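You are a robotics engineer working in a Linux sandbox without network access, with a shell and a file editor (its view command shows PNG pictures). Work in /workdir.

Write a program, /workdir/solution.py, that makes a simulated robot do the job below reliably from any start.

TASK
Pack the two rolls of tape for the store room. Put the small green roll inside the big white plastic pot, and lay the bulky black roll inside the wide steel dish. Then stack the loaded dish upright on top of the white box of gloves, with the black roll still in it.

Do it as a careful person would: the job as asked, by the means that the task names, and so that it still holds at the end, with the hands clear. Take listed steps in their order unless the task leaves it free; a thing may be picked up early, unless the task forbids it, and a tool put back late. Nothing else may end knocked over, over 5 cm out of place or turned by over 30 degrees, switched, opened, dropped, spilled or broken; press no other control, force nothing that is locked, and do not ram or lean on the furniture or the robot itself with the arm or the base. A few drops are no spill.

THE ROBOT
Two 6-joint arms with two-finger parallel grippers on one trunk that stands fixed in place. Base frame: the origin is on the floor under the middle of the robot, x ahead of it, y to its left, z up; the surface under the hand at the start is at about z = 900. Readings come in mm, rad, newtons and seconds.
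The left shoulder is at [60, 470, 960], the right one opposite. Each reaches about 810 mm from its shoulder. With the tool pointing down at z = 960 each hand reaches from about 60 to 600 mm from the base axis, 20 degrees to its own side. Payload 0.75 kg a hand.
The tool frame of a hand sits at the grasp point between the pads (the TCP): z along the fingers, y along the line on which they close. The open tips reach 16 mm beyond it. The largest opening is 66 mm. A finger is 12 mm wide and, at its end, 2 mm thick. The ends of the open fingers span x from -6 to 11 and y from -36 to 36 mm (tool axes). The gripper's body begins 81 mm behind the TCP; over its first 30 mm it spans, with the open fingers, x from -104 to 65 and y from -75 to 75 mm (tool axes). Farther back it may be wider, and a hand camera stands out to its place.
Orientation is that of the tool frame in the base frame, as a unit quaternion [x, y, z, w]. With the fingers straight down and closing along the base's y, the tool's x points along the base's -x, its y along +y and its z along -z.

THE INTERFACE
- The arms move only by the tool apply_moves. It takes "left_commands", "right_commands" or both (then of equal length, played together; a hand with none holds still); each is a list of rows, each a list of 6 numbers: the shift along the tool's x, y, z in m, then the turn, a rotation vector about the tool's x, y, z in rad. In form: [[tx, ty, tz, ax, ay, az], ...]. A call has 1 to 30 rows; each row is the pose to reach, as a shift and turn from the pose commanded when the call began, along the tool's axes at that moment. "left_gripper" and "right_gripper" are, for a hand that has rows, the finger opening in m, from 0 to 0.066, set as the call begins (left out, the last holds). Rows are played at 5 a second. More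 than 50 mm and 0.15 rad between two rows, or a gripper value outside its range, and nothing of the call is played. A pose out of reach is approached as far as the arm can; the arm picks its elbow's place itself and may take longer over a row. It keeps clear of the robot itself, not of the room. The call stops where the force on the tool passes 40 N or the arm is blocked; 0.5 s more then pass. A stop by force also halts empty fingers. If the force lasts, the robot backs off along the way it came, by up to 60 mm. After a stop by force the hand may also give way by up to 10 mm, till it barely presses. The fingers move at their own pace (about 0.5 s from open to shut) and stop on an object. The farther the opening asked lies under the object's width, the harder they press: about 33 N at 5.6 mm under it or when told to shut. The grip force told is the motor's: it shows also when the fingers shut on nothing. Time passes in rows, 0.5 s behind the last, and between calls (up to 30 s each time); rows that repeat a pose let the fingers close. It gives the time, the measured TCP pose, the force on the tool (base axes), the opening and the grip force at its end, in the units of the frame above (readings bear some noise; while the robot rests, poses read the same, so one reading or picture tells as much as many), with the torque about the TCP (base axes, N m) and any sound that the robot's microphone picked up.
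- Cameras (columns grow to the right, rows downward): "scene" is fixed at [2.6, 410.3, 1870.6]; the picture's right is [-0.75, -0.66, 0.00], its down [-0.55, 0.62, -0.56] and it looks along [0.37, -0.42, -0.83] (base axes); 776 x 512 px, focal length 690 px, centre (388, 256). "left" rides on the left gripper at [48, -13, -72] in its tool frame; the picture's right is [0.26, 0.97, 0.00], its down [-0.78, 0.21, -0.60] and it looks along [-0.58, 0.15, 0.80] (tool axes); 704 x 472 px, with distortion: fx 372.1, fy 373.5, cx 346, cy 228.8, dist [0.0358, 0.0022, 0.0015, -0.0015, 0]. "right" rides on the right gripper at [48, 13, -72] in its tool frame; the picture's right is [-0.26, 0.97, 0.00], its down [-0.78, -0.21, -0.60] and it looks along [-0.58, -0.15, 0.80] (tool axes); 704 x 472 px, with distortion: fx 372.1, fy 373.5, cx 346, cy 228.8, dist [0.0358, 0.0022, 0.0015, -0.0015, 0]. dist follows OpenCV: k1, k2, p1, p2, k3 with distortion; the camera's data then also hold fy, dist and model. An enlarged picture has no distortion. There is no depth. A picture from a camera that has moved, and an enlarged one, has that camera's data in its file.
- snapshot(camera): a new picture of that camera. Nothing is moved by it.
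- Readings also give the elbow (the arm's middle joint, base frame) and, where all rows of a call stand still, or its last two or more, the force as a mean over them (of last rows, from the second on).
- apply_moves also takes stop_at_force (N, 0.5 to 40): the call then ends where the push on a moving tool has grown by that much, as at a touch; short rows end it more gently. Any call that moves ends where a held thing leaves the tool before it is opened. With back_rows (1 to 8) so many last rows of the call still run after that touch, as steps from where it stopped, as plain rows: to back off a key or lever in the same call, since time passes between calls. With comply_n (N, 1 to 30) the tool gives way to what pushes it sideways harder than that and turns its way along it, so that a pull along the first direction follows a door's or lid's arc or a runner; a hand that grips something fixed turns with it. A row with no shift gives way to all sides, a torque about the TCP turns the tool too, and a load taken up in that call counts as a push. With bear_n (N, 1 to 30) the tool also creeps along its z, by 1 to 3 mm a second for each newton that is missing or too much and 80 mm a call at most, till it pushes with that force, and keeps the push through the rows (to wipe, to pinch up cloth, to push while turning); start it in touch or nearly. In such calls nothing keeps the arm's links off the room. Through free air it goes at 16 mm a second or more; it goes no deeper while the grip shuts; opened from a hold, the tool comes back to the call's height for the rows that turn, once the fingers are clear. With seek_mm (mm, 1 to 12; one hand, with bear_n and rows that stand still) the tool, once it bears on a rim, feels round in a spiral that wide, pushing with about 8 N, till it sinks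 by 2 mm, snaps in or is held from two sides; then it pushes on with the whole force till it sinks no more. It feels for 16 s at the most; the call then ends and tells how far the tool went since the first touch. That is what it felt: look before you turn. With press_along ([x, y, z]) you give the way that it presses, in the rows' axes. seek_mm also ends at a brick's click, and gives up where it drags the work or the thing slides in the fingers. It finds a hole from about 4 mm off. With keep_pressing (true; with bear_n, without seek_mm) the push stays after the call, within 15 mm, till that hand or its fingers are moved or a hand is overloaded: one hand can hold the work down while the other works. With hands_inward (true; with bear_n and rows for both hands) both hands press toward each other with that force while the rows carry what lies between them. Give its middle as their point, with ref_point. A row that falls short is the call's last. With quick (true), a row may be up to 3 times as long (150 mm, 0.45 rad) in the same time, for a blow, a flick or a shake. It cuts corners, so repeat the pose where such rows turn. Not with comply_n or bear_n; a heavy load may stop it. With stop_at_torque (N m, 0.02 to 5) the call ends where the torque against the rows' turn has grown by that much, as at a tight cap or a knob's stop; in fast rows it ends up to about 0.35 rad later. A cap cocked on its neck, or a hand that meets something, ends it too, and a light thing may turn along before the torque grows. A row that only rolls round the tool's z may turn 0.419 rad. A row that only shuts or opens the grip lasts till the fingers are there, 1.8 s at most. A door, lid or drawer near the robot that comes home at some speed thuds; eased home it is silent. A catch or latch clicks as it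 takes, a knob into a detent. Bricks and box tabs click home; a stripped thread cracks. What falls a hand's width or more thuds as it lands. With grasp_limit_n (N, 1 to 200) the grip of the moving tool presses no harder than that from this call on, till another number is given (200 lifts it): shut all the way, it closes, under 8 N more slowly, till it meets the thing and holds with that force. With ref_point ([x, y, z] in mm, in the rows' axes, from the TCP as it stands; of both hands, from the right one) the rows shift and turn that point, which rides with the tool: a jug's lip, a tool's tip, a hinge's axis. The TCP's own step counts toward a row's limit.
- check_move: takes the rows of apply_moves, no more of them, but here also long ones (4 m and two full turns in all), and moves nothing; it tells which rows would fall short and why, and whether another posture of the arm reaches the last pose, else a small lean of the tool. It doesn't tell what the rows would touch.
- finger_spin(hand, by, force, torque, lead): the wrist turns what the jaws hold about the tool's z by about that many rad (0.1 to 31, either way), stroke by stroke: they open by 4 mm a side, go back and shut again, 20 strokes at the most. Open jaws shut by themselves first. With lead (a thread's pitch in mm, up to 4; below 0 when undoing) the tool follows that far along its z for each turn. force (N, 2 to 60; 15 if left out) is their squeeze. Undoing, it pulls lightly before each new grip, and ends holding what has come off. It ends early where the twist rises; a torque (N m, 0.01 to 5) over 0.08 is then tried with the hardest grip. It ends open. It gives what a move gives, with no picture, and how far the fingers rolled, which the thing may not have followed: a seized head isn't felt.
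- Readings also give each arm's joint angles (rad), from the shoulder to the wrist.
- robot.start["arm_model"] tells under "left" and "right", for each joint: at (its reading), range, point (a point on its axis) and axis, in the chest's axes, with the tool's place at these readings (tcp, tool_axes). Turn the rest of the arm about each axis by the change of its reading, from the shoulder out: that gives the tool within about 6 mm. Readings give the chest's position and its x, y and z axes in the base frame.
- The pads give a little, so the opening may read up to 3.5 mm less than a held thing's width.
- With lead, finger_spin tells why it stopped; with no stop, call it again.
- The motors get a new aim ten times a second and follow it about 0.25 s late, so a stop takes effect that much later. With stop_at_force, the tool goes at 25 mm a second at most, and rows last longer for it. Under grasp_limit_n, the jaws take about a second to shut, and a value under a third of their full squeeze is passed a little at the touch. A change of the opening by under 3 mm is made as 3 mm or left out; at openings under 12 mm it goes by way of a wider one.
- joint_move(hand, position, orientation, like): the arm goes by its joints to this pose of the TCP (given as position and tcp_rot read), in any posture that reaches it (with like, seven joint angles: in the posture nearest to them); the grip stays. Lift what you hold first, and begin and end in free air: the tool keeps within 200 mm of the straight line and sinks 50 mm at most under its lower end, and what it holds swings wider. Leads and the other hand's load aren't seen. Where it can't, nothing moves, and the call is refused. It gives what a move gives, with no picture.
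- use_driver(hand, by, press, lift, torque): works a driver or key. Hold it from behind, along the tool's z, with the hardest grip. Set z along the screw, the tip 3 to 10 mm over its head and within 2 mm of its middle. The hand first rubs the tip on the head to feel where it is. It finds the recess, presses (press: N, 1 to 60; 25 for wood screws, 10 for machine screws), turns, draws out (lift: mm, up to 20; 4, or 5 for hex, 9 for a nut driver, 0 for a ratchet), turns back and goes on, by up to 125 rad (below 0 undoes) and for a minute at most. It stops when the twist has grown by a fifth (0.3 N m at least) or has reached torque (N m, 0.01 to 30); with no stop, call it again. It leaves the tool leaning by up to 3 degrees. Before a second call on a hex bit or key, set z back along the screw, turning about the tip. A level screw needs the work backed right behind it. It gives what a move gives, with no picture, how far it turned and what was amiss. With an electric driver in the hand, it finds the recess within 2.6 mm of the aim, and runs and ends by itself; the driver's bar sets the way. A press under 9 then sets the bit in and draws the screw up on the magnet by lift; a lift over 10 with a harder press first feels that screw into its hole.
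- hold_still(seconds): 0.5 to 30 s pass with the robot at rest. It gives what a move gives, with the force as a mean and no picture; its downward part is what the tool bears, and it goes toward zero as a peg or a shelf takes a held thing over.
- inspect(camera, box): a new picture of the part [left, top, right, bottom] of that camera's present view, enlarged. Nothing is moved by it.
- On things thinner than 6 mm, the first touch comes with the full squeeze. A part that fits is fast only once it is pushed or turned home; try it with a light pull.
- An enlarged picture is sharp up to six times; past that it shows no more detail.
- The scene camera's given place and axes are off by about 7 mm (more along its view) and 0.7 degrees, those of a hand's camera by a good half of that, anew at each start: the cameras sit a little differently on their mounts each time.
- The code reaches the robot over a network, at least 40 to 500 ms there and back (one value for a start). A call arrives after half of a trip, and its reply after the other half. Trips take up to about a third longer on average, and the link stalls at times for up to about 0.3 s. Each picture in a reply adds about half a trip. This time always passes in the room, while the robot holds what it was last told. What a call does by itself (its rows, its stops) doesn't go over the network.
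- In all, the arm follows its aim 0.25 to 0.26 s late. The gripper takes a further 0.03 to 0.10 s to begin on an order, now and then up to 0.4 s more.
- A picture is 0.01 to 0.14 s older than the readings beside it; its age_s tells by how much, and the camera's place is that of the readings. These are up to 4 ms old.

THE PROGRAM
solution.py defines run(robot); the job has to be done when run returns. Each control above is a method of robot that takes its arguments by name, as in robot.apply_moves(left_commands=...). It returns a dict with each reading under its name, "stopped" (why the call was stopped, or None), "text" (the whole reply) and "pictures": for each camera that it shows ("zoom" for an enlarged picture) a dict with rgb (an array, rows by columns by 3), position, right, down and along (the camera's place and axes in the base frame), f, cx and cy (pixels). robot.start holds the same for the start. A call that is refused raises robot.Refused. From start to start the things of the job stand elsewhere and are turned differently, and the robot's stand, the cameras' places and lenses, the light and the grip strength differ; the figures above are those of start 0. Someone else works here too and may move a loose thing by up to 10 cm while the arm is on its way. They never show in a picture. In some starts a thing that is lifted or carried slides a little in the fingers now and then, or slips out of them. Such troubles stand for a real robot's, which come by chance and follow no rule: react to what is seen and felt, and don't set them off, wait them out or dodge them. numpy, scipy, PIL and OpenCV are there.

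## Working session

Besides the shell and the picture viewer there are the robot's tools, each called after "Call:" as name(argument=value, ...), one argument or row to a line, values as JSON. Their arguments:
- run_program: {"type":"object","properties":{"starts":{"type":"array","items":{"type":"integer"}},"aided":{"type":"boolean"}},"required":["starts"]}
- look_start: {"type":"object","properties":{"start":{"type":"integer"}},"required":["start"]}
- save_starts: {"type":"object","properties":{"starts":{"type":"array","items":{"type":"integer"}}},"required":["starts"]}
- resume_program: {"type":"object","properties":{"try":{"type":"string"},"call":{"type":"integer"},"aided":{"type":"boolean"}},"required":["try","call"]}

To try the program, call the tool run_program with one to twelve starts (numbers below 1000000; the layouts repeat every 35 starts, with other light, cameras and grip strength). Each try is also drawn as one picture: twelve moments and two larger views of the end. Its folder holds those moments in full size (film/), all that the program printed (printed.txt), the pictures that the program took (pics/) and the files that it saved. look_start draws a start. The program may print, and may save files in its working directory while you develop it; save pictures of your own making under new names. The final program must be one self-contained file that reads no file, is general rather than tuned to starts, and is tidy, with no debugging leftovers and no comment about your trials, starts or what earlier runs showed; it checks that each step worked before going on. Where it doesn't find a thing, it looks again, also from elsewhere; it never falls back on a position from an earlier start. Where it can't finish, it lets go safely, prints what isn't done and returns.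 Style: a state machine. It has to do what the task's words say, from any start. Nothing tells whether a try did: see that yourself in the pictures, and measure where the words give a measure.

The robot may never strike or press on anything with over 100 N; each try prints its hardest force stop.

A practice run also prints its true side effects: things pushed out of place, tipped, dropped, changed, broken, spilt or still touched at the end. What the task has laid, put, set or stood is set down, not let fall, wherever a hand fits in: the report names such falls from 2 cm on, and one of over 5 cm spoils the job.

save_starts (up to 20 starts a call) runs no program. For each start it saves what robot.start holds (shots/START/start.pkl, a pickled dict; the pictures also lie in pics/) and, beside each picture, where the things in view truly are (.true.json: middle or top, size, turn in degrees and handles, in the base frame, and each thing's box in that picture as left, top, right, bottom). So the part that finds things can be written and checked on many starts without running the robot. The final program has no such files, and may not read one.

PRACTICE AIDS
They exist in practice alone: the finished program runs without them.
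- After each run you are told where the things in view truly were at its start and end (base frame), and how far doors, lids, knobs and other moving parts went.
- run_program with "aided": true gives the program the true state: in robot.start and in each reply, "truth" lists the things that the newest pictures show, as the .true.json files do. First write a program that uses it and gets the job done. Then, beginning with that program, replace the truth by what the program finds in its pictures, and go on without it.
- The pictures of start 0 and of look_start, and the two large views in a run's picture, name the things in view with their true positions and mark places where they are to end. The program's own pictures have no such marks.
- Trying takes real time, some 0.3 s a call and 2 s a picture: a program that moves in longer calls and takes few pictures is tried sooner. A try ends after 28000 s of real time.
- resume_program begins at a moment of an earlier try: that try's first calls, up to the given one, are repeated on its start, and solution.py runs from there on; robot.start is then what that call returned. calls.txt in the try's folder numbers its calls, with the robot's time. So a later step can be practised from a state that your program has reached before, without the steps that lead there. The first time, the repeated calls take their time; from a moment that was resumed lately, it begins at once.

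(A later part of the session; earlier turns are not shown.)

View /workdir/view/m0.png

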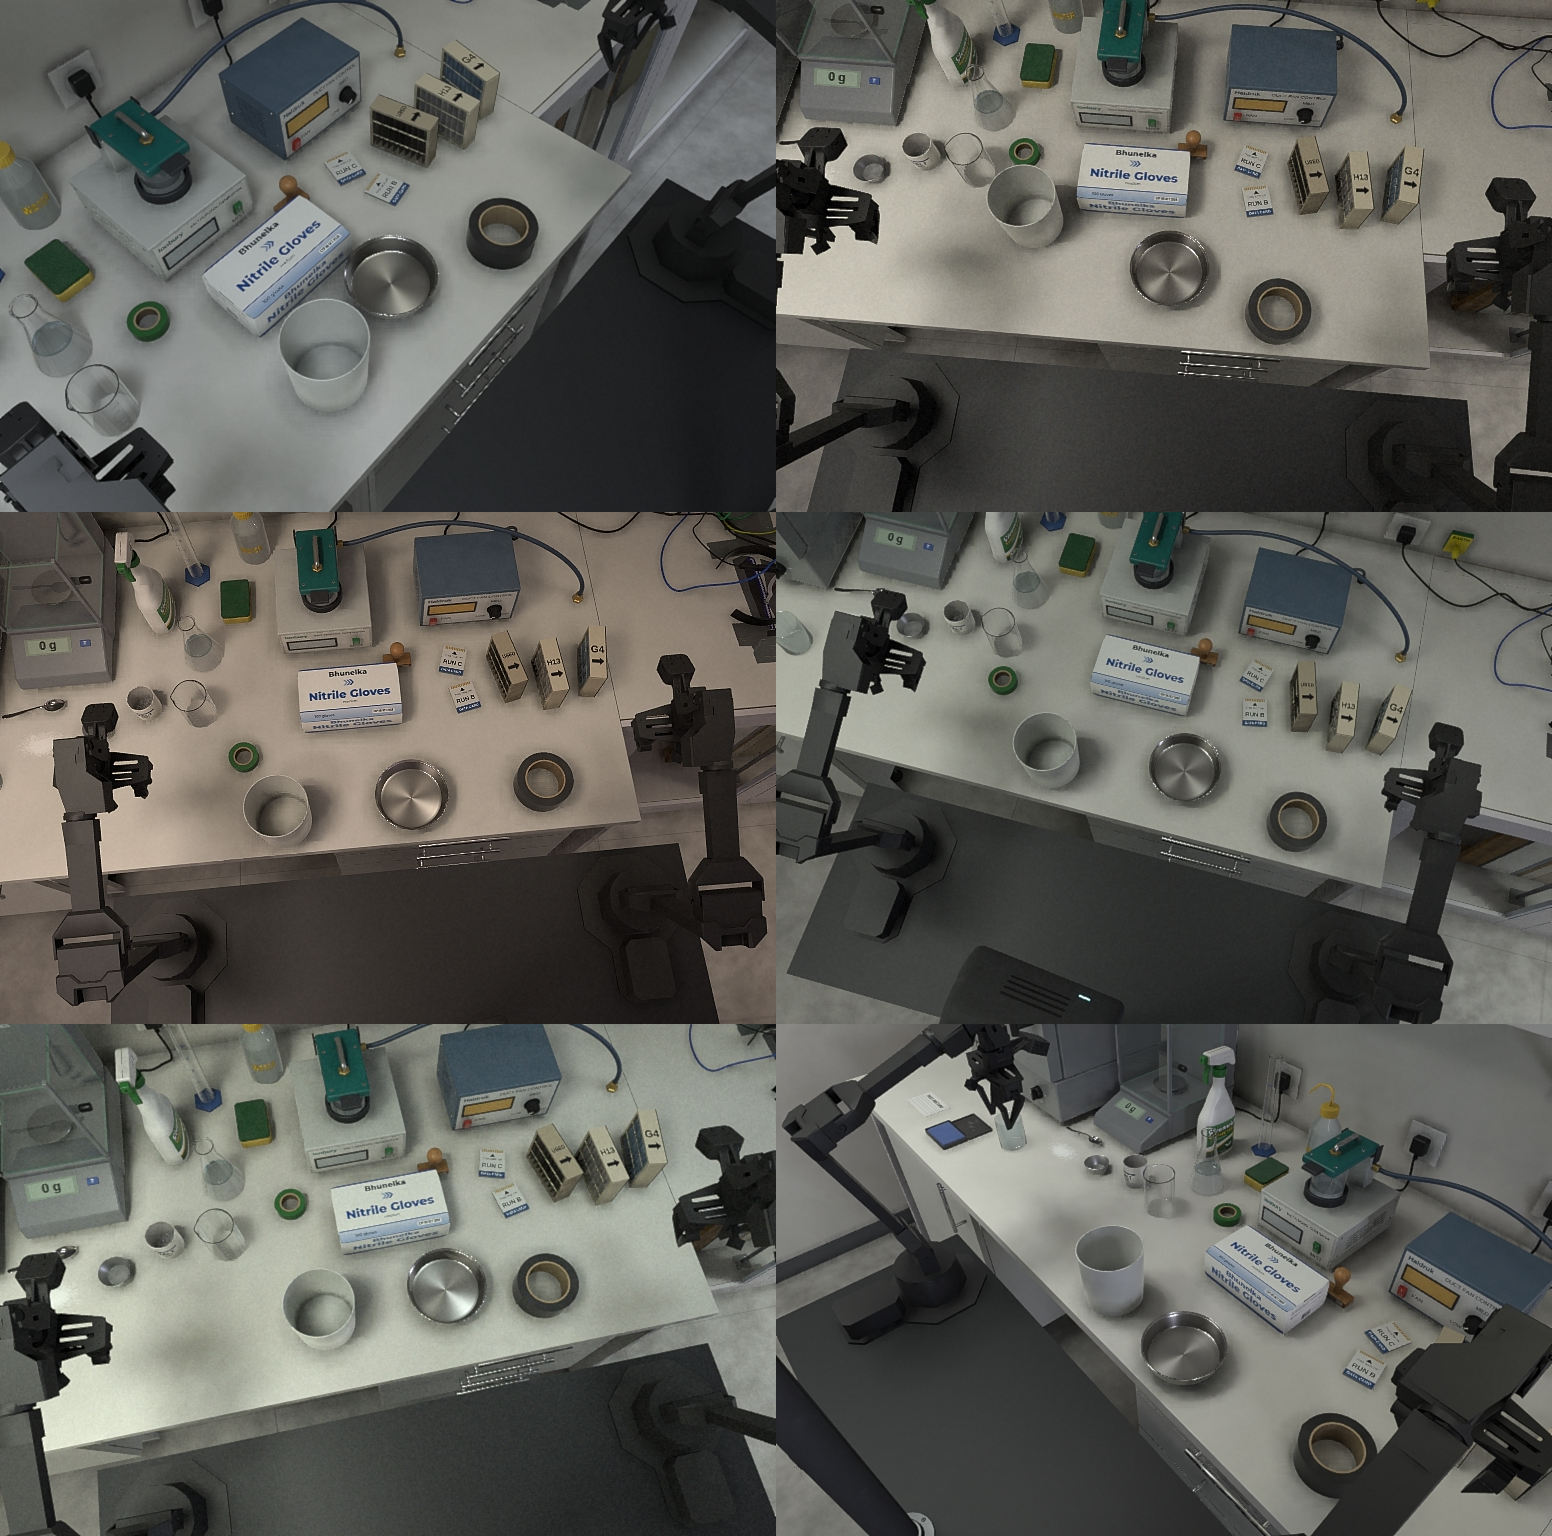

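View /workdir/view/m6.png

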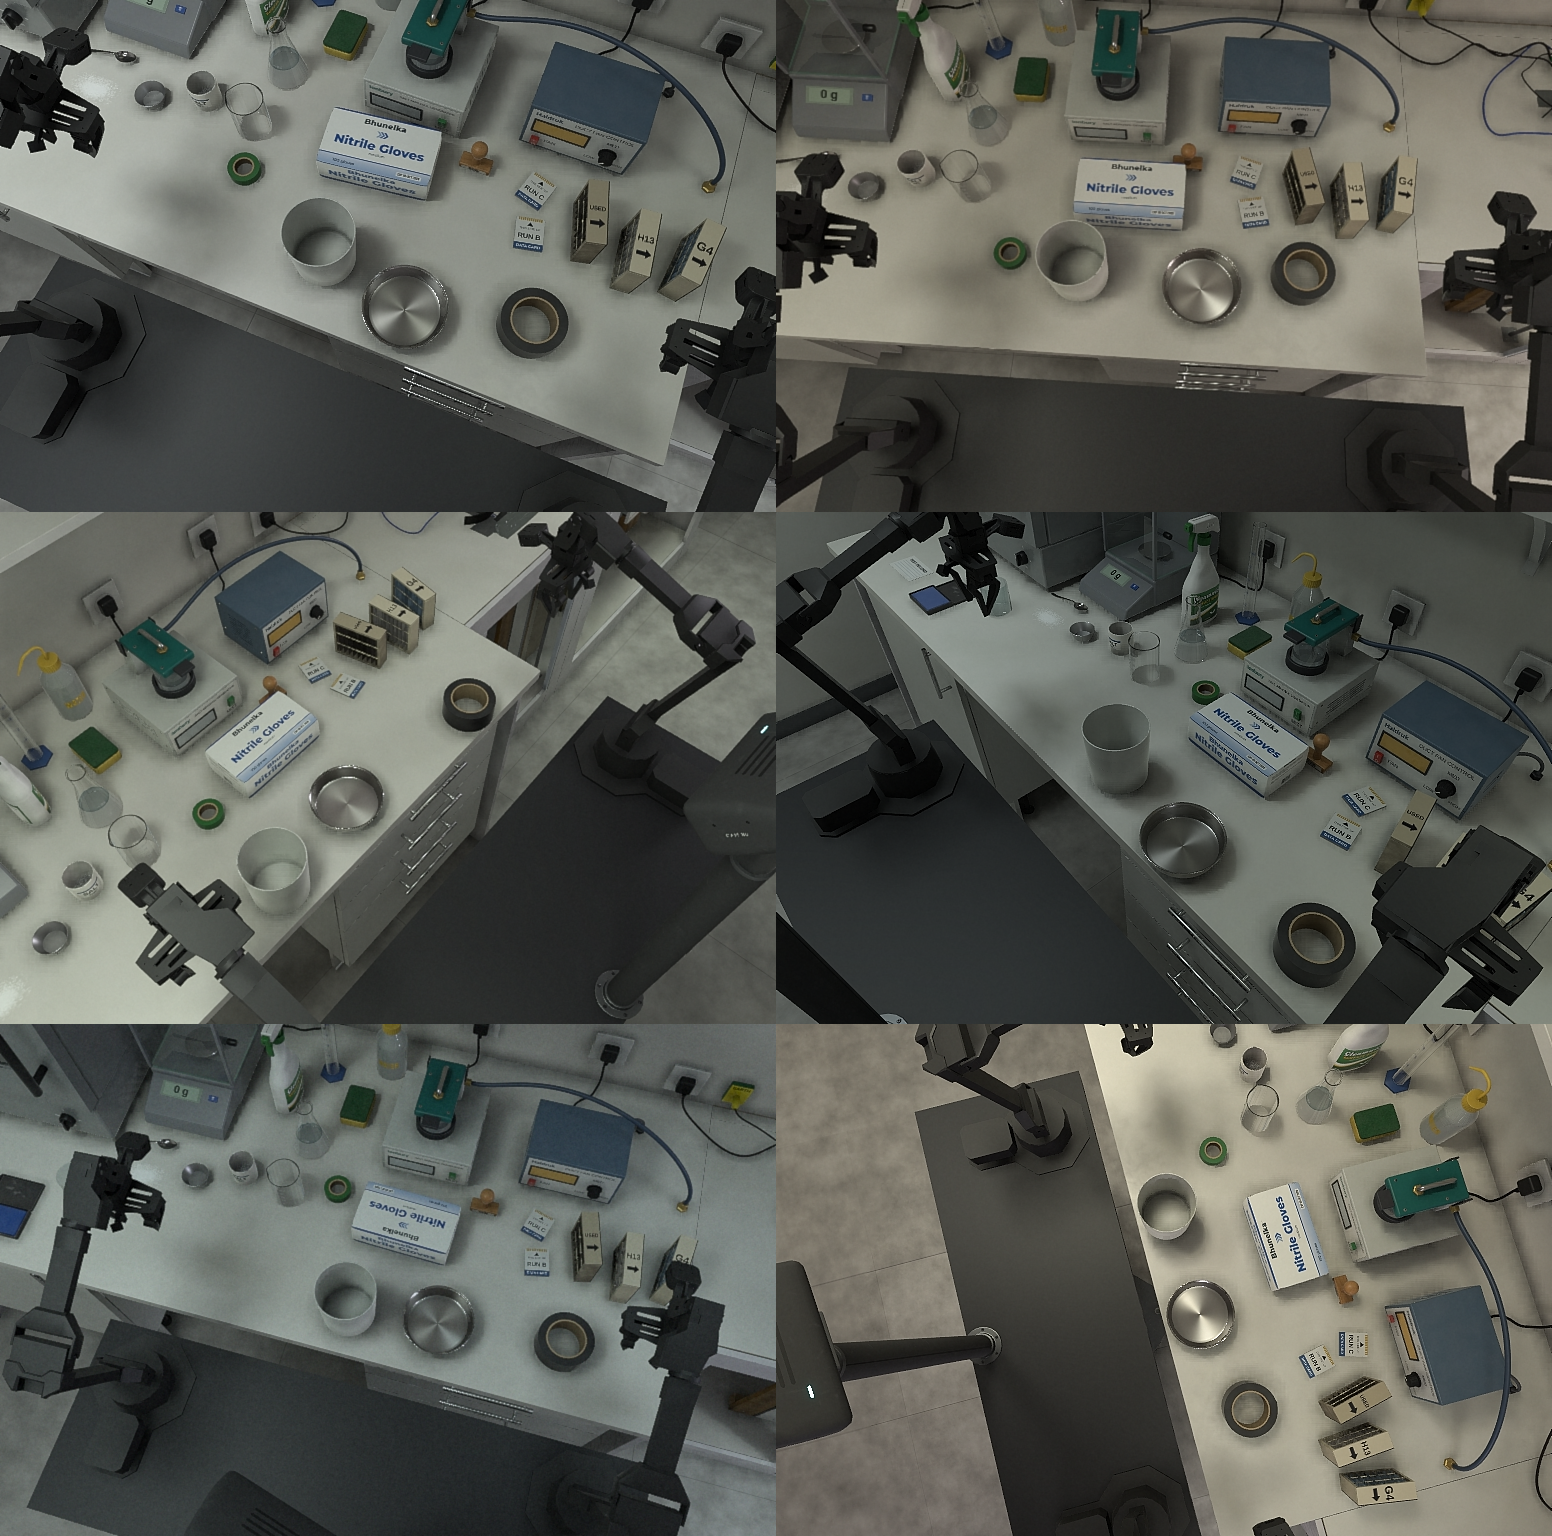

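View /workdir/view/m30.png

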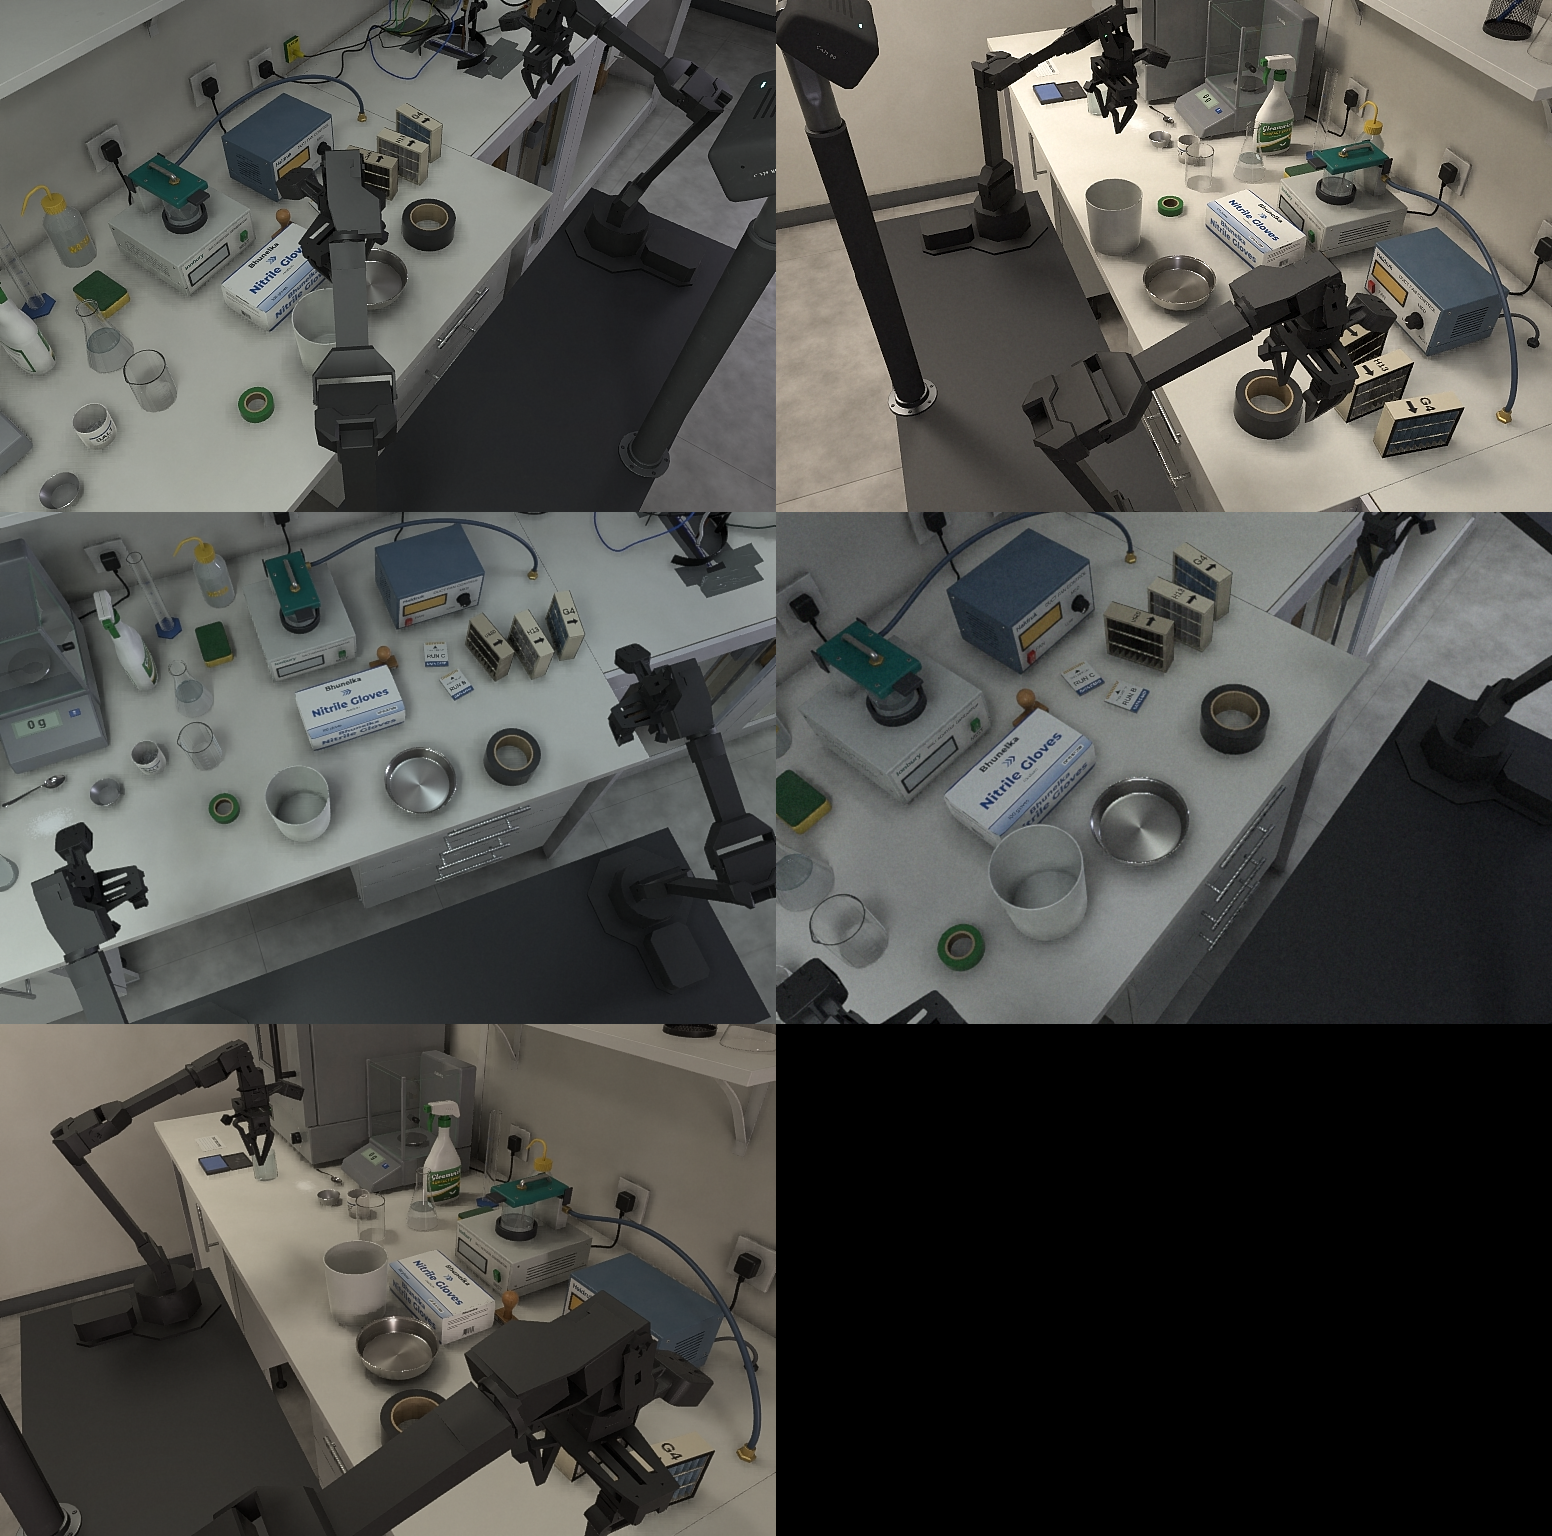

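```bash
cd /workdir; cat > dev/base.py <<'E'
import numpy as np, pickle, time
from scipy.spatial.transform import Rotation as Rot
def down(yaw=0.0, pitch=0.0, roll=0.0):
    return Rot.from_euler('z',yaw,degrees=True)*Rot.from_quat([0,1,0,0])*Rot.from_euler('yx',[pitch,roll],degrees=True)
class Bot:
    def __init__(s,robot):
        s.r=robot; s.last=robot.start; s.log=[]
    def pose(s,h):
        return np.array(s.last[h+'_position']),Rot.from_quat(s.last[h+'_tcp_rot'])
    def keep(s,rep,tag=''):
        if 'left_position' in rep: s.last=rep
        s.log.append((tag,rep)); return rep
    def move(s,h,p,R=None,grip=None,step=30.,hold=1,tag='',**kw):
        p0,R0=s.pose(h)
        if R is None: R=R0
        d=R0.inv().apply(np.array(p,float)-p0); w=(R0.inv()*R).as_rotvec()
        n=int(max(1,np.ceil(np.linalg.norm(d)/step),np.ceil(np.linalg.norm(w)/0.12)))
        rows=[list(d*(i+1)/n/1000)+list(w*(i+1)/n) for i in range(n)]
        rows+= [rows[-1]]*hold
        a={h+'_commands':rows}
        if grip is not None:a[h+'_gripper']=grip/1000
        rep=s.keep(s.r.apply_moves(**a,**kw),tag)
        p1,R1=s.pose(h)
        print(tag,h,'t',rep['t'],'to',np.round(p,1),'err',np.round(p1-p,1),np.round((R1*R.inv()).as_rotvec(degrees=True),1),'F',rep[h+'_ft_force'],'T',rep[h+'_wrist_torque'],'gap',rep[h+'_finger_gap'],rep[h+'_grip_force'],rep['stopped'],list(rep['pictures']))
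        return rep
    def snap(s,c,tag=''):
        return s.keep(s.r.snapshot(camera=c),tag)
    def zoom(s,c,box,tag=''):
        return s.keep(s.r.inspect(camera=c,box=[int(v) for v in box]),tag)
    def save(s):
        pickle.dump(s.log,open('log.pkl','wb'))
E
cat > dev/e1.py <<'E'
def run(robot):
    b=Bot(robot)
    T={t['name']:t for t in robot.start['truth']} if isinstance(robot.start['truth'],list) else None
    print(robot.start['truth'])
    for box in ([120,290,180,350],[260,290,390,420],[455,185,555,285],[335,220,450,335]):
        r=b.zoom('scene',box,'z')
    print(r['text']); print(r.keys())
    r=b.move('left',[330,300,1120],down(0),tag='a'); print(r['text'])
    b.move('left',[330,300,1120],down(0),tag='a2')
    b.move('left',[330,300,1120],down(0),tag='a3')
    r=b.snap('scene'); print(r['text'])
    b.move('left',[354,149,1120],down(0),tag='pot')
    b.move('left',[354,149,1070],down(0),tag='pot',grip=14)
    b.move('left',[354,149,1120],down(0),tag='pot',grip=66)
    b.move('left',[600,272,1120],down(-20),tag='green')
    b.move('left',[630,272,1000],down(-20),tag='green')
    b.move('left',[630,272,960],down(-20),tag='green')
    b.move('left',[600,272,1120],down(-20),tag='green')
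    b.move('left',[300,470,1160],down(0),tag='home')
    b.move('right',[311,-222,1100],down(0),tag='black')
    b.move('right',[311,-222,1020],down(0),tag='black')
    b.move('right',[390,-30,1080],down(0),tag='dish')
    b.move('right',[390,-30,1020],down(0),tag='dish')
    b.move('right',[390,-30,1020],down(45),tag='dish')
    b.move('right',[500,50,1100],down(45),tag='box')
    b.move('right',[400,-150,1060],down(45),tag='view')
    b.snap('scene')
    b.save()
E
cat dev/base.py dev/e1.py > solution.py
```

```text
(no output)
```

Call:
run_program(
  starts=[0],
  aided=true,
)

```text
start 0: the program ran to its end; ended at 29 s after 24 calls; force stops 0; side effects: none; picture: runs/003_start0/film.png
truly, at the start (base frame, mm): insulating tape middle [630.0, 272.0, 909.0], turned -135.0 degrees; waste water pot middle [354.0, 149.0, 965.0], turned 116.0 degrees; duct tape middle [311.0, -222.0, 924.0], turned -86.0 degrees; parts dish top [390.0, -30.0, 914.0], turned -90.0 degrees; steel parts dish middle [390.0, -30.0, 921.0], turned -90.0 degrees; box of nitrile gloves middle [540.0, 70.0, 933.0], turned -90.0 degrees; coarse filter middle [565.0, -455.0, 950.0], turned -99.0 degrees; beaker middle [550.0, 400.0, 947.0], turned -90.0 degrees; absolute filter middle [545.0, -360.0, 950.0], turned -86.0 degrees; salt pot middle [570.0, 510.0, 930.0], turned -90.0 degrees; weighing dish middle [530.0, 615.0, 912.0], turned -90.0 degrees; clogged filter middle [570.0, -270.0, 950.0], turned -77.0 degrees; flask of salt water middle [690.0, 390.0, 972.0], turned -90.0 degrees; memory card middle [530.0, -180.0, 902.0], turned -78.0 degrees
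truly, at the end (base frame, mm): insulating tape middle [630.0, 272.0, 909.0], turned -135.0 degrees; waste water pot middle [354.0, 149.0, 965.0], turned 116.0 degrees; duct tape middle [311.0, -222.0, 924.0], turned -86.0 degrees; parts dish top [390.0, -30.0, 914.0], turned -90.0 degrees; steel parts dish middle [390.0, -30.0, 921.0], turned -90.0 degrees; box of nitrile gloves middle [540.0, 70.0, 933.0], turned -90.0 degrees; memory card middle [530.0, -180.0, 902.0], turned -78.0 degrees; clogged filter middle [570.0, -270.0, 950.0], turned -77.0 degrees; memory card middle [620.0, -165.0, 902.0], turned -107.0 degrees; absolute filter middle [545.0, -360.0, 950.0], turned -86.0 degrees; top drawer middle [477.0, -150.0, 777.0], slid to 0.0 (shut 0.0, open 475.0); rubber stamp middle [630.0, -40.0, 939.0], turned -90.0 degrees; fan switch middle [704.0, -128.0, 936.0], turned to -12.0 degrees (shut -12.0, open 12.0); fan speed dial middle [698.0, -262.0, 962.0], turned to -120.0 degrees (shut -120.0, open 120.0); beaker middle [550.0, 400.0, 947.0], turned -90.0 degrees; generator switch middle [664.0, 46.0, 951.0], turned to -12.0 degrees (shut -12.0, open 12.0)
truly, parts that move: generator switch turns from -12 (shut) to 12 (open) degrees: -12 at the start, -12 to -12 on the way, -12 at the end; generator head turns from 0 (shut) to 100 (open) degrees: -0 at the start, -0 to -0 on the way, -0 at the end; top drawer slides from 0 (shut) to 475 (open) mm: 0 at the start, 0 to 0 on the way, 0 at the end; fan switch turns from -12 (shut) to 12 (open) degrees: -12 at the start, -12 to -12 on the way, -12 at the end; fan speed dial turns from -120 (shut) to 120 (open) degrees: -120 at the start, -120 to -120 on the way, -120 at the end
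3]
chest position: [0.0, -0.0, 960.2]
chest axes: [[1.0, 0.0, 0.0], [0.0, 1.0, 0.0], [0.0, 0.0, 1.0]]
a2 left t 3.5 to [ 330  300 1120] err [-0.4  0.2  0.1] [ 0.1 -0.2  0. ] F [-10.0, 6.9, -7.6] T [0.17, 0.33, -0.03] gap 66.1 0.1 None []
a3 left t 4.4 to [ 330  300 1120] err [ 0.5 -0.9 -0.4] [ 0.1 -0.3  0. ] F [-7.6, 7.0, -6.6] T [0.12, 0.34, -0.06] gap 66.1 0.0 None []
taken
pot left t 6.7 to [ 354  149 1120] err [2.5 0.  0.5] [ 0.2 -0.1  0. ] F [-13.8, 16.1, -14.2] T [-0.29, -0.21, -0.04] gap 66.1 0.1 None []
pot left t 7.8 to [ 354  149 1070] err [  3.7  -3.4 -12.6] [ 1.3  1.4 -0.1] F [15.2, -16.5, 8.2] T [0.34, 0.15, -0.05] gap 13.7 0.1 None []
pot left t 9.2 to [ 354  149 1120] err [-1.7  1.3  2.6] [-0.3  0.  -0.1] F [1.6, 0.3, -3.9] T [0.16, 0.11, -0.01] gap 66.1 0.1 None []
green left t 11.0 to [ 600  272 1120] err [-128.5  -59.6   10.9] [-1.6 -1.1 10.2] F [-8.0, 3.9, -2.8] T [-0.21, -0.24, 0.0] gap 66.1 0.1 None []
green left t 12.0 to [ 630  272 1000] err [-134.5  -48.   111.4] [-1.6 -1.2  8.5] F [-0.4, -0.4, 4.2] T [0.11, 0.39, -0.03] gap 66.1 0.2 None []
green left t 13.2 to [630 272 960] err [-84.1 -28.6  86.6] [-0.8 -0.4  4.9] F [-6.9, 2.2, -1.3] T [-0.22, -0.28, 0.0] gap 66.1 0.0 None []
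green left t 14.1 to [ 600  272 1120] err [-53.5 -27.8 -73.1] [-0.8 -0.6  5.1] F [-4.8, 1.0, 0.3] T [-0.1, -0.25, -0.01] gap 66.1 0.0 None []
home left t 17.4 to [ 300  470 1160] err [ 2.4  0.8 -3.7] [-0.5  0.3  0. ] F [10.5, -1.3, 7.7] T [0.08, -0.37, 0.04] gap 66.1 0.1 None []
black right t 20.0 to [ 311 -222 1100] err [-2.3 -3.3 -2.2] [-0.7  0.5 -0.1] F [-10.9, -10.6, -8.1] T [-0.25, 0.42, 0.05] gap 66.1 0.0 None []
black right t 21.4 to [ 311 -222 1020] err [3.8 3.8 6.8] [ 0.5 -0.8 -0.1] F [1.1, 1.0, 7.3] T [-0.27, 0.33, -0.02] gap 66.1 0.0 None []
dish right t 23.5 to [ 390  -30 1080] err [-13.  -25.7 -15.7] [-0.5  0.2  0.3] F [-9.5, -11.3, -5.6] T [0.38, -0.17, 0.07] gap 66.1 0.0 None []
dish right t 24.7 to [ 390  -30 1020] err [-0.8 -4.5  0.2] [-0.3  0.  -0.1] F [-8.0, -11.4, -1.7] T [-0.36, 0.15, -0.03] gap 66.1 0.1 None []
dish right t 25.5 to [ 390  -30 1020] err [-0.8 -4.3  0.5] [ -0.2  -0.1 -45.1] F [-6.6, -10.4, -0.6] T [-0.29, 0.15, -0.02] gap 66.1 0.1 None []
box right t 26.3 to [ 500   50 1100] err [-110.2  -83.1  -78.6] [  0.2  -0.2 -44.9] F [-3.5, -6.4, 1.0] T [-0.3, 0.12, -0.06] gap 66.1 0.1 None []
view right t 28.4 to [ 400 -150 1060] err [  2.7   3.3 -16.3] [-1.   1.2 -0.1] F [21.1, 19.5, 9.0] T [-0.19, 0.36, 0.01] gap 66.1 0.1 None []
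```

```bash
cd /workdir; ls runs/003_start0 runs/003_start0/*/; cut -c1-400 runs/003_start0/printed.txt | head -70; cat runs/003_start0/calls.txt | cut -c1-200 | head -8
```

```text
runs/003_start0:
calls.txt
film
film.png
log.pkl
pics
printed.txt
solution.py

runs/003_start0/film/:
00_0s.png
01_5s.png
02_5s.png
03_11s.png
04_11s.png
05_17s.png
06_17s.png
07_24s.png
08_24s.png
09_29s.png
10_29s.png
11_29s.png

runs/003_start0/pics/:
000_left.json
000_left.png
000_right.json
000_right.png
000_scene.json
000_scene.png
001_zoom.json
001_zoom.png
002_zoom.json
002_zoom.png
003_zoom.json
003_zoom.png
004_zoom.json
004_zoom.png
008_scene.json
008_scene.png
027_scene.json
027_scene.png
[{'name': 'insulating tape', 'centre': [630.0, 272.0, 909.0], 'size': [62.0, 62.0, 19.0], 'yaw': -135.0, 'tilt': 0, 'foot_top_z': [900.0, 919.0]}, {'name': 'waste water pot', 'centre': [354.0, 149.0, 965.0], 'size': [124.0, 121.0, 130.0], 'yaw': 116.0, 'tilt': 0, 'foot_top_z': [900.0, 1030.0]}, {'name': 'duct tape', 'centre': [311.0, -222.0, 924.0], 'size': [115.0, 115.0, 48.0], 'yaw': -86.0, 'til
4.45 times; it has an f, cx and cy of its own
dict_keys(['stopped', 'text', '4.45 times; it has an f, cx and cy of its own', 'truth', 'pictures'])
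a left t 2.5 to [ 330  300 1120] err [-2.   2.5  0.2] [0.3 0.3 0. ] F [-9.8, 7.0, -9.0] T [0.09, 0.33, -0.04] gap 66.1 0.0 None []
t: 2.5
left_position: [328.0, 302.5, 1120.2]
left_tcp_rot: [0.0, 1.0, 0.003, -0.003]
left_ft_force: [-9.8, 7.0, -9.0]
left_wrist_torque: [0.09, 0.33, -0.04]
left_finger_gap: 66.1
left_grip_force: 0.0
left_joint angles: [0.56, -0.122, 0.0, 1.508, -0.003, 1.763, 0.56]
left_elbow: [78.9, 458.1, 1264.9]
right_position: [300.6, -469.9, 1158.3]
right_tcp_rot: [0.001, 1.0, 0.0, -0.002]
right_ft_force: [-1.1, -0.2, -0.5]
right_wrist_torque: [0.08, 0.1, 0.0]
right_finger_gap: 66.1
right_grip_force: 0.1
right_joint angles: [0.0, -0.337, 0.0, 1.583, 0.0, 1.899, 0.002]
right_elbow: [17.0, -470.0, 1263.1]
left joints allow a turn about the tool's z of: [3.491, -2.443]
chest position: [0.0, -0.0, 960.2]
chest axes: [[1.0, 0.0, 0.0], [0.0, 1.0, 0.0], [0.0, 0.0, 1.0]]
a2 left t 3.5 to [ 330  300 1120] err [-0.4  0.2  0.1] [ 0.1 -0.2  0. ] F [-10.0, 6.9, -7.6] T [0.17, 0.33, -0.03] gap 66.1 0.1 None []
a3 left t 4.4 to [ 330  300 1120] err [ 0.5 -0.9 -0.4] [ 0.1 -0.3  0. ] F [-7.6, 7.0, -6.6] T [0.12, 0.34, -0.06] gap 66.1 0.0 None []
taken
pot left t 6.7 to [ 354  149 1120] err [2.5 0.  0.5] [ 0.2 -0.1  0. ] F [-13.8, 16.1, -14.2] T [-0.29, -0.21, -0.04] gap 66.1 0.1 None []
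pot left t 7.8 to [ 354  149 1070] err [  3.7  -3.4 -12.6] [ 1.3  1.4 -0.1] F [15.2, -16.5, 8.2] T [0.34, 0.15, -0.05] gap 13.7 0.1 None []
pot left t 9.2 to [ 354  149 1120] err [-1.7  1.3  2.6] [-0.3  0.  -0.1] F [1.6, 0.3, -3.9] T [0.16, 0.11, -0.01] gap 66.1 0.1 None []
green left t 11.0 to [ 600  272 1120] err [-128.5  -59.6   10.9] [-1.6 -1.1 10.2] F [-8.0, 3.9, -2.8] T [-0.21, -0.24, 0.0] gap 66.1 0.1 None []
green left t 12.0 to [ 630  272 1000] err [-134.5  -48.   111.4] [-1.6 -1.2  8.5] F [-0.4, -0.4, 4.2] T [0.11, 0.39, -0.03] gap 66.1 0.2 None []
green left t 13.2 to [630 272 960] err [-84.1 -28.6  86.6] [-0.8 -0.4  4.9] F [-6.9, 2.2, -1.3] T [-0.22, -0.28, 0.0] gap 66.1 0.0 None []
green left t 14.1 to [ 600  272 1120] err [-53.5 -27.8 -73.1] [-0.8 -0.6  5.1] F [-4.8, 1.0, 0.3] T [-0.1, -0.25, -0.01] gap 66.1 0.0 None []
home left t 17.4 to [ 300  470 1160] err [ 2.4  0.8 -3.7] [-0.5  0.3  0. ] F [10.5, -1.3, 7.7] T [0.08, -0.37, 0.04] gap 66.1 0.1 None []
black right t 20.0 to [ 311 -222 1100] err [-2.3 -3.3 -2.2] [-0.7  0.5 -0.1] F [-10.9, -10.6, -8.1] T [-0.25, 0.42, 0.05] gap 66.1 0.0 None []
black right t 21.4 to [ 311 -222 1020] err [3.8 3.8 6.8] [ 0.5 -0.8 -0.1] F [1.1, 1.0, 7.3] T [-0.27, 0.33, -0.02] gap 66.1 0.0 None []
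dish right t 23.5 to [ 390  -30 1080] err [-13.  -25.7 -15.7] [-0.5  0.2  0.3] F [-9.5, -11.3, -5.6] T [0.38, -0.17, 0.07] gap 66.1 0.0 None []
dish right t 24.7 to [ 390  -30 1020] err [-0.8 -4.5  0.2] [-0.3  0.  -0.1] F [-8.0, -11.4, -1.7] T [-0.36, 0.15, -0.03] gap 66.1 0.1 None []
dish right t 25.5 to [ 390  -30 1020] err [-0.8 -4.3  0.5] [ -0.2  -0.1 -45.1] F [-6.6, -10.4, -0.6] T [-0.29, 0.15, -0.02] gap 66.1 0.1 None []
box right t 26.3 to [ 500   50 1100] err [-110.2  -83.1  -78.6] [  0.2  -0.2 -44.9] F [-3.5, -6.4, 1.0] T [-0.3, 0.12, -0.06] gap 66.1 0.1 None []
view right t 28.4 to [ 400 -150 1060] err [  2.7   3.3 -16.3] [-1.   1.2 -0.1] F [21.1, 19.5, 9.0] T [-0.19, 0.36, 0.01] gap 66.1 0.1 None []
1 0.1 s inspect
2 0.2 s inspect
3 0.3 s inspect
4 0.5 s inspect
5 2.5 s apply_moves
6 3.5 s apply_moves
7 4.4 s apply_moves
8 4.6 s snapshot
```

View /workdir/runs/003_start0/film.png

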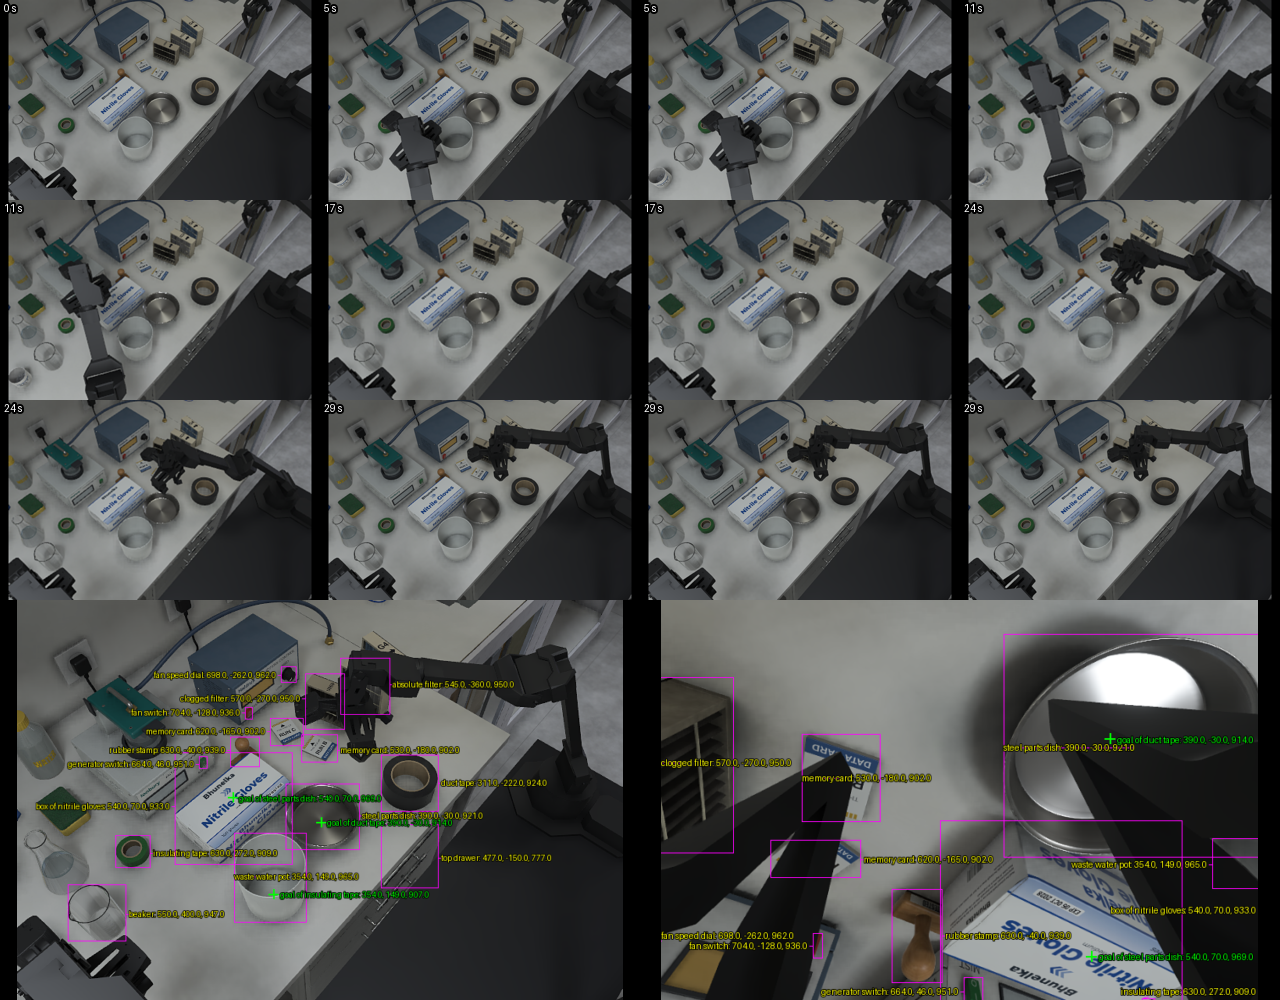

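```bash
cd /workdir; cat > dev/mont.py <<'E'
import sys,cv2,numpy as np
def mont(files,out,cols=2,w=700,h=None,label=True):
    ims=[]
    for f in files:
        i=cv2.imread(f) if isinstance(f,str) else f
        if h is None: h=int(w*i.shape[0]/i.shape[1])
        s=min(w/i.shape[1],h/i.shape[0]); i=cv2.resize(i,(int(i.shape[1]*s),int(i.shape[0]*s)),interpolation=cv2.INTER_AREA if s<1 else cv2.INTER_CUBIC)
        c=np.zeros((h,w,3),np.uint8); c[:i.shape[0],:i.shape[1]]=i
        if label and isinstance(f,str): cv2.putText(c,'/'.join(f.split('/')[-3::2])[-30:],(3,12),0,0.4,(0,255,255),1)
        ims.append(c)
    while len(ims)%cols: ims.append(np.zeros_like(ims[0]))
    cv2.imwrite(out,np.vstack([np.hstack(ims[i:i+cols]) for i in range(0,len(ims),cols)]))
if __name__=='__main__':
    mont(sys.argv[4:],sys.argv[1],int(sys.argv[2]),int(sys.argv[3]))
E
python3 dev/mont.py view/a.png 2 560 runs/003_start0/pics/00[1-4]_zoom.png; cat runs/003_start0/pics/00[1-4]_zoom.json; python3 -c "
import cv2,glob
for f in sorted(glob.glob('runs/003_start0/pics/*zoom.png')): print(cv2.imread(f).shape)"
```

```text
{"position": [2.6, 410.3, 1870.6], "right": [-0.7495, -0.662, 0.0], "down": [-0.5498, 0.6225, -0.5569], "along": [0.3687, -0.4174, -0.8306], "f": 5886.9, "cx": 2418.9, "cy": -290.1, "age_s": 0.114}{"position": [2.6, 410.3, 1870.6], "right": [-0.7495, -0.662, 0.0], "down": [-0.5498, 0.6225, -0.5569], "along": [0.3687, -0.4174, -0.8306], "f": 2717.0, "cx": 636.1, "cy": -133.9, "age_s": 0.111}{"position": [2.6, 410.3, 1870.6], "right": [-0.7495, -0.662, 0.0], "down": [-0.5498, 0.6225, -0.5569], "along": [0.3687, -0.4174, -0.8306], "f": 3532.1, "cx": -211.0, "cy": 363.5, "age_s": 0.098}{"position": [2.6, 410.3, 1870.6], "right": [-0.7495, -0.662, 0.0], "down": [-0.5498, 0.6225,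 -0.5569], "along": [0.3687, -0.4174, -0.8306], "f": 3071.4, "cx": 368.0, "cy": 160.3, "age_s": 0.095}(512, 776, 3)
(512, 776, 3)
(512, 776, 3)
(512, 776, 3)
```

View /workdir/view/a.png

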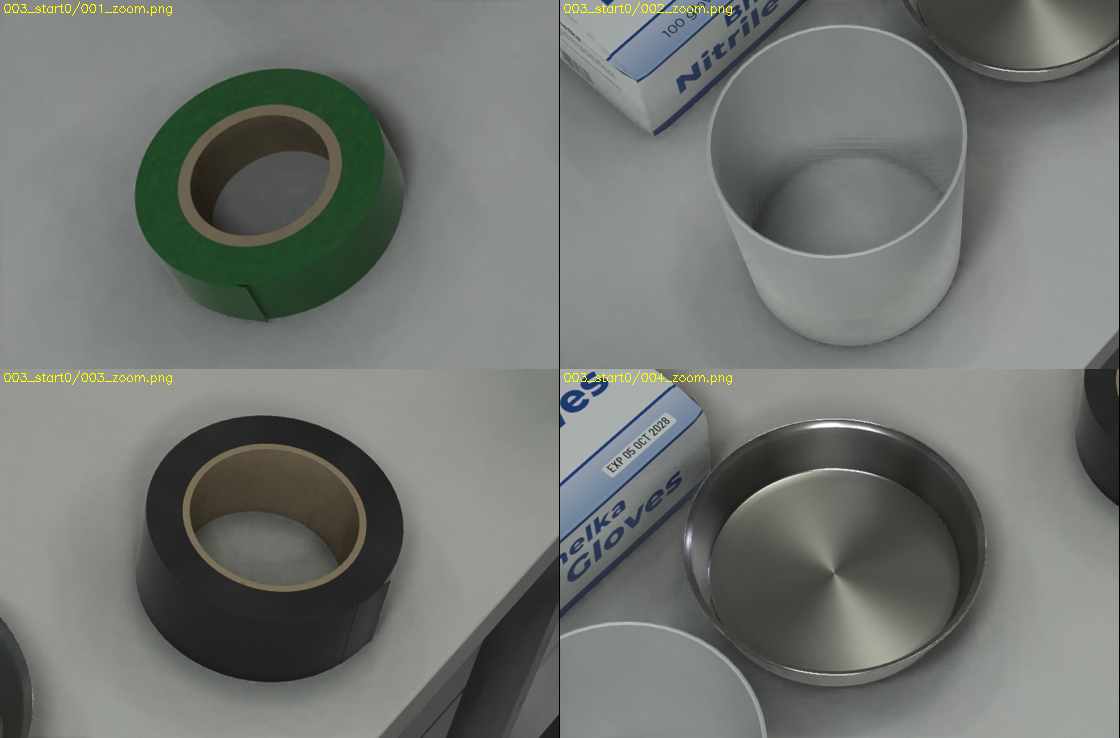

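```bash
cd /workdir; cat > dev/e2.py <<'E'
def proj(c,P):
    d=np.array(P)-c['position']; z=d@c['along']
    return np.array([c['cx']+c['f']*(d@c['right'])/z,c['cy']+c['f']*(d@c['down'])/z])
def run(robot):
    b=Bot(robot)
    c=robot.start['pictures']['scene']
    P=np.array([480,330,1250.]); 
    v=P-[60,0,0]-c['position']; v/=np.linalg.norm(v)
    z=np.array([1,0,0.])-v[0]*v; z/=np.linalg.norm(z)
    R0=Rot.from_matrix(np.array([v,np.cross(z,v),z]).T)
    b.move('left',[330,400,1250],down(0,-30))
    b.move('left',P,R0); b.move('left',P,R0)
    def shot(tag):
        p,R=b.pose('left'); u=proj(c,p-R.apply([0,0,70]))
        b.zoom('scene',[u[0]-100,u[1]-100,u[0]+100,u[1]+100],tag)
        b.snap('left',tag)
    shot('x66')
    b.move('left',P,R0,grip=14,hold=4); shot('x14')
    b.move('left',P,R0*Rot.from_euler('z',90,degrees=True));b.move('left',P,R0*Rot.from_euler('z',90,degrees=True)); shot('y14')
    b.move('left',P,R0,grip=14)
    b.move('left',P,R0*Rot.from_euler('z',-90,degrees=True));b.move('left',P,R0*Rot.from_euler('z',-90,degrees=True)); shot('y14')
    b.move('left',P,R0,grip=14)
    b.move('left',[330,400,1250],down(0,-30))
    for g in (66,50,40,30,20,10,0):
        b.move('left',[300,520,1020],down(0),grip=g,hold=5); b.snap('left','g%d'%g)
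    b.move('right',[300,-400,1120],down(0))
    for g in (66,40,20,0):
        b.move('right',[300,-380,1000],down(0),grip=g,hold=5); b.snap('right','g%d'%g)
    b.save()
E
cat dev/base.py dev/e2.py > solution.py
```

```text
(no output)
```

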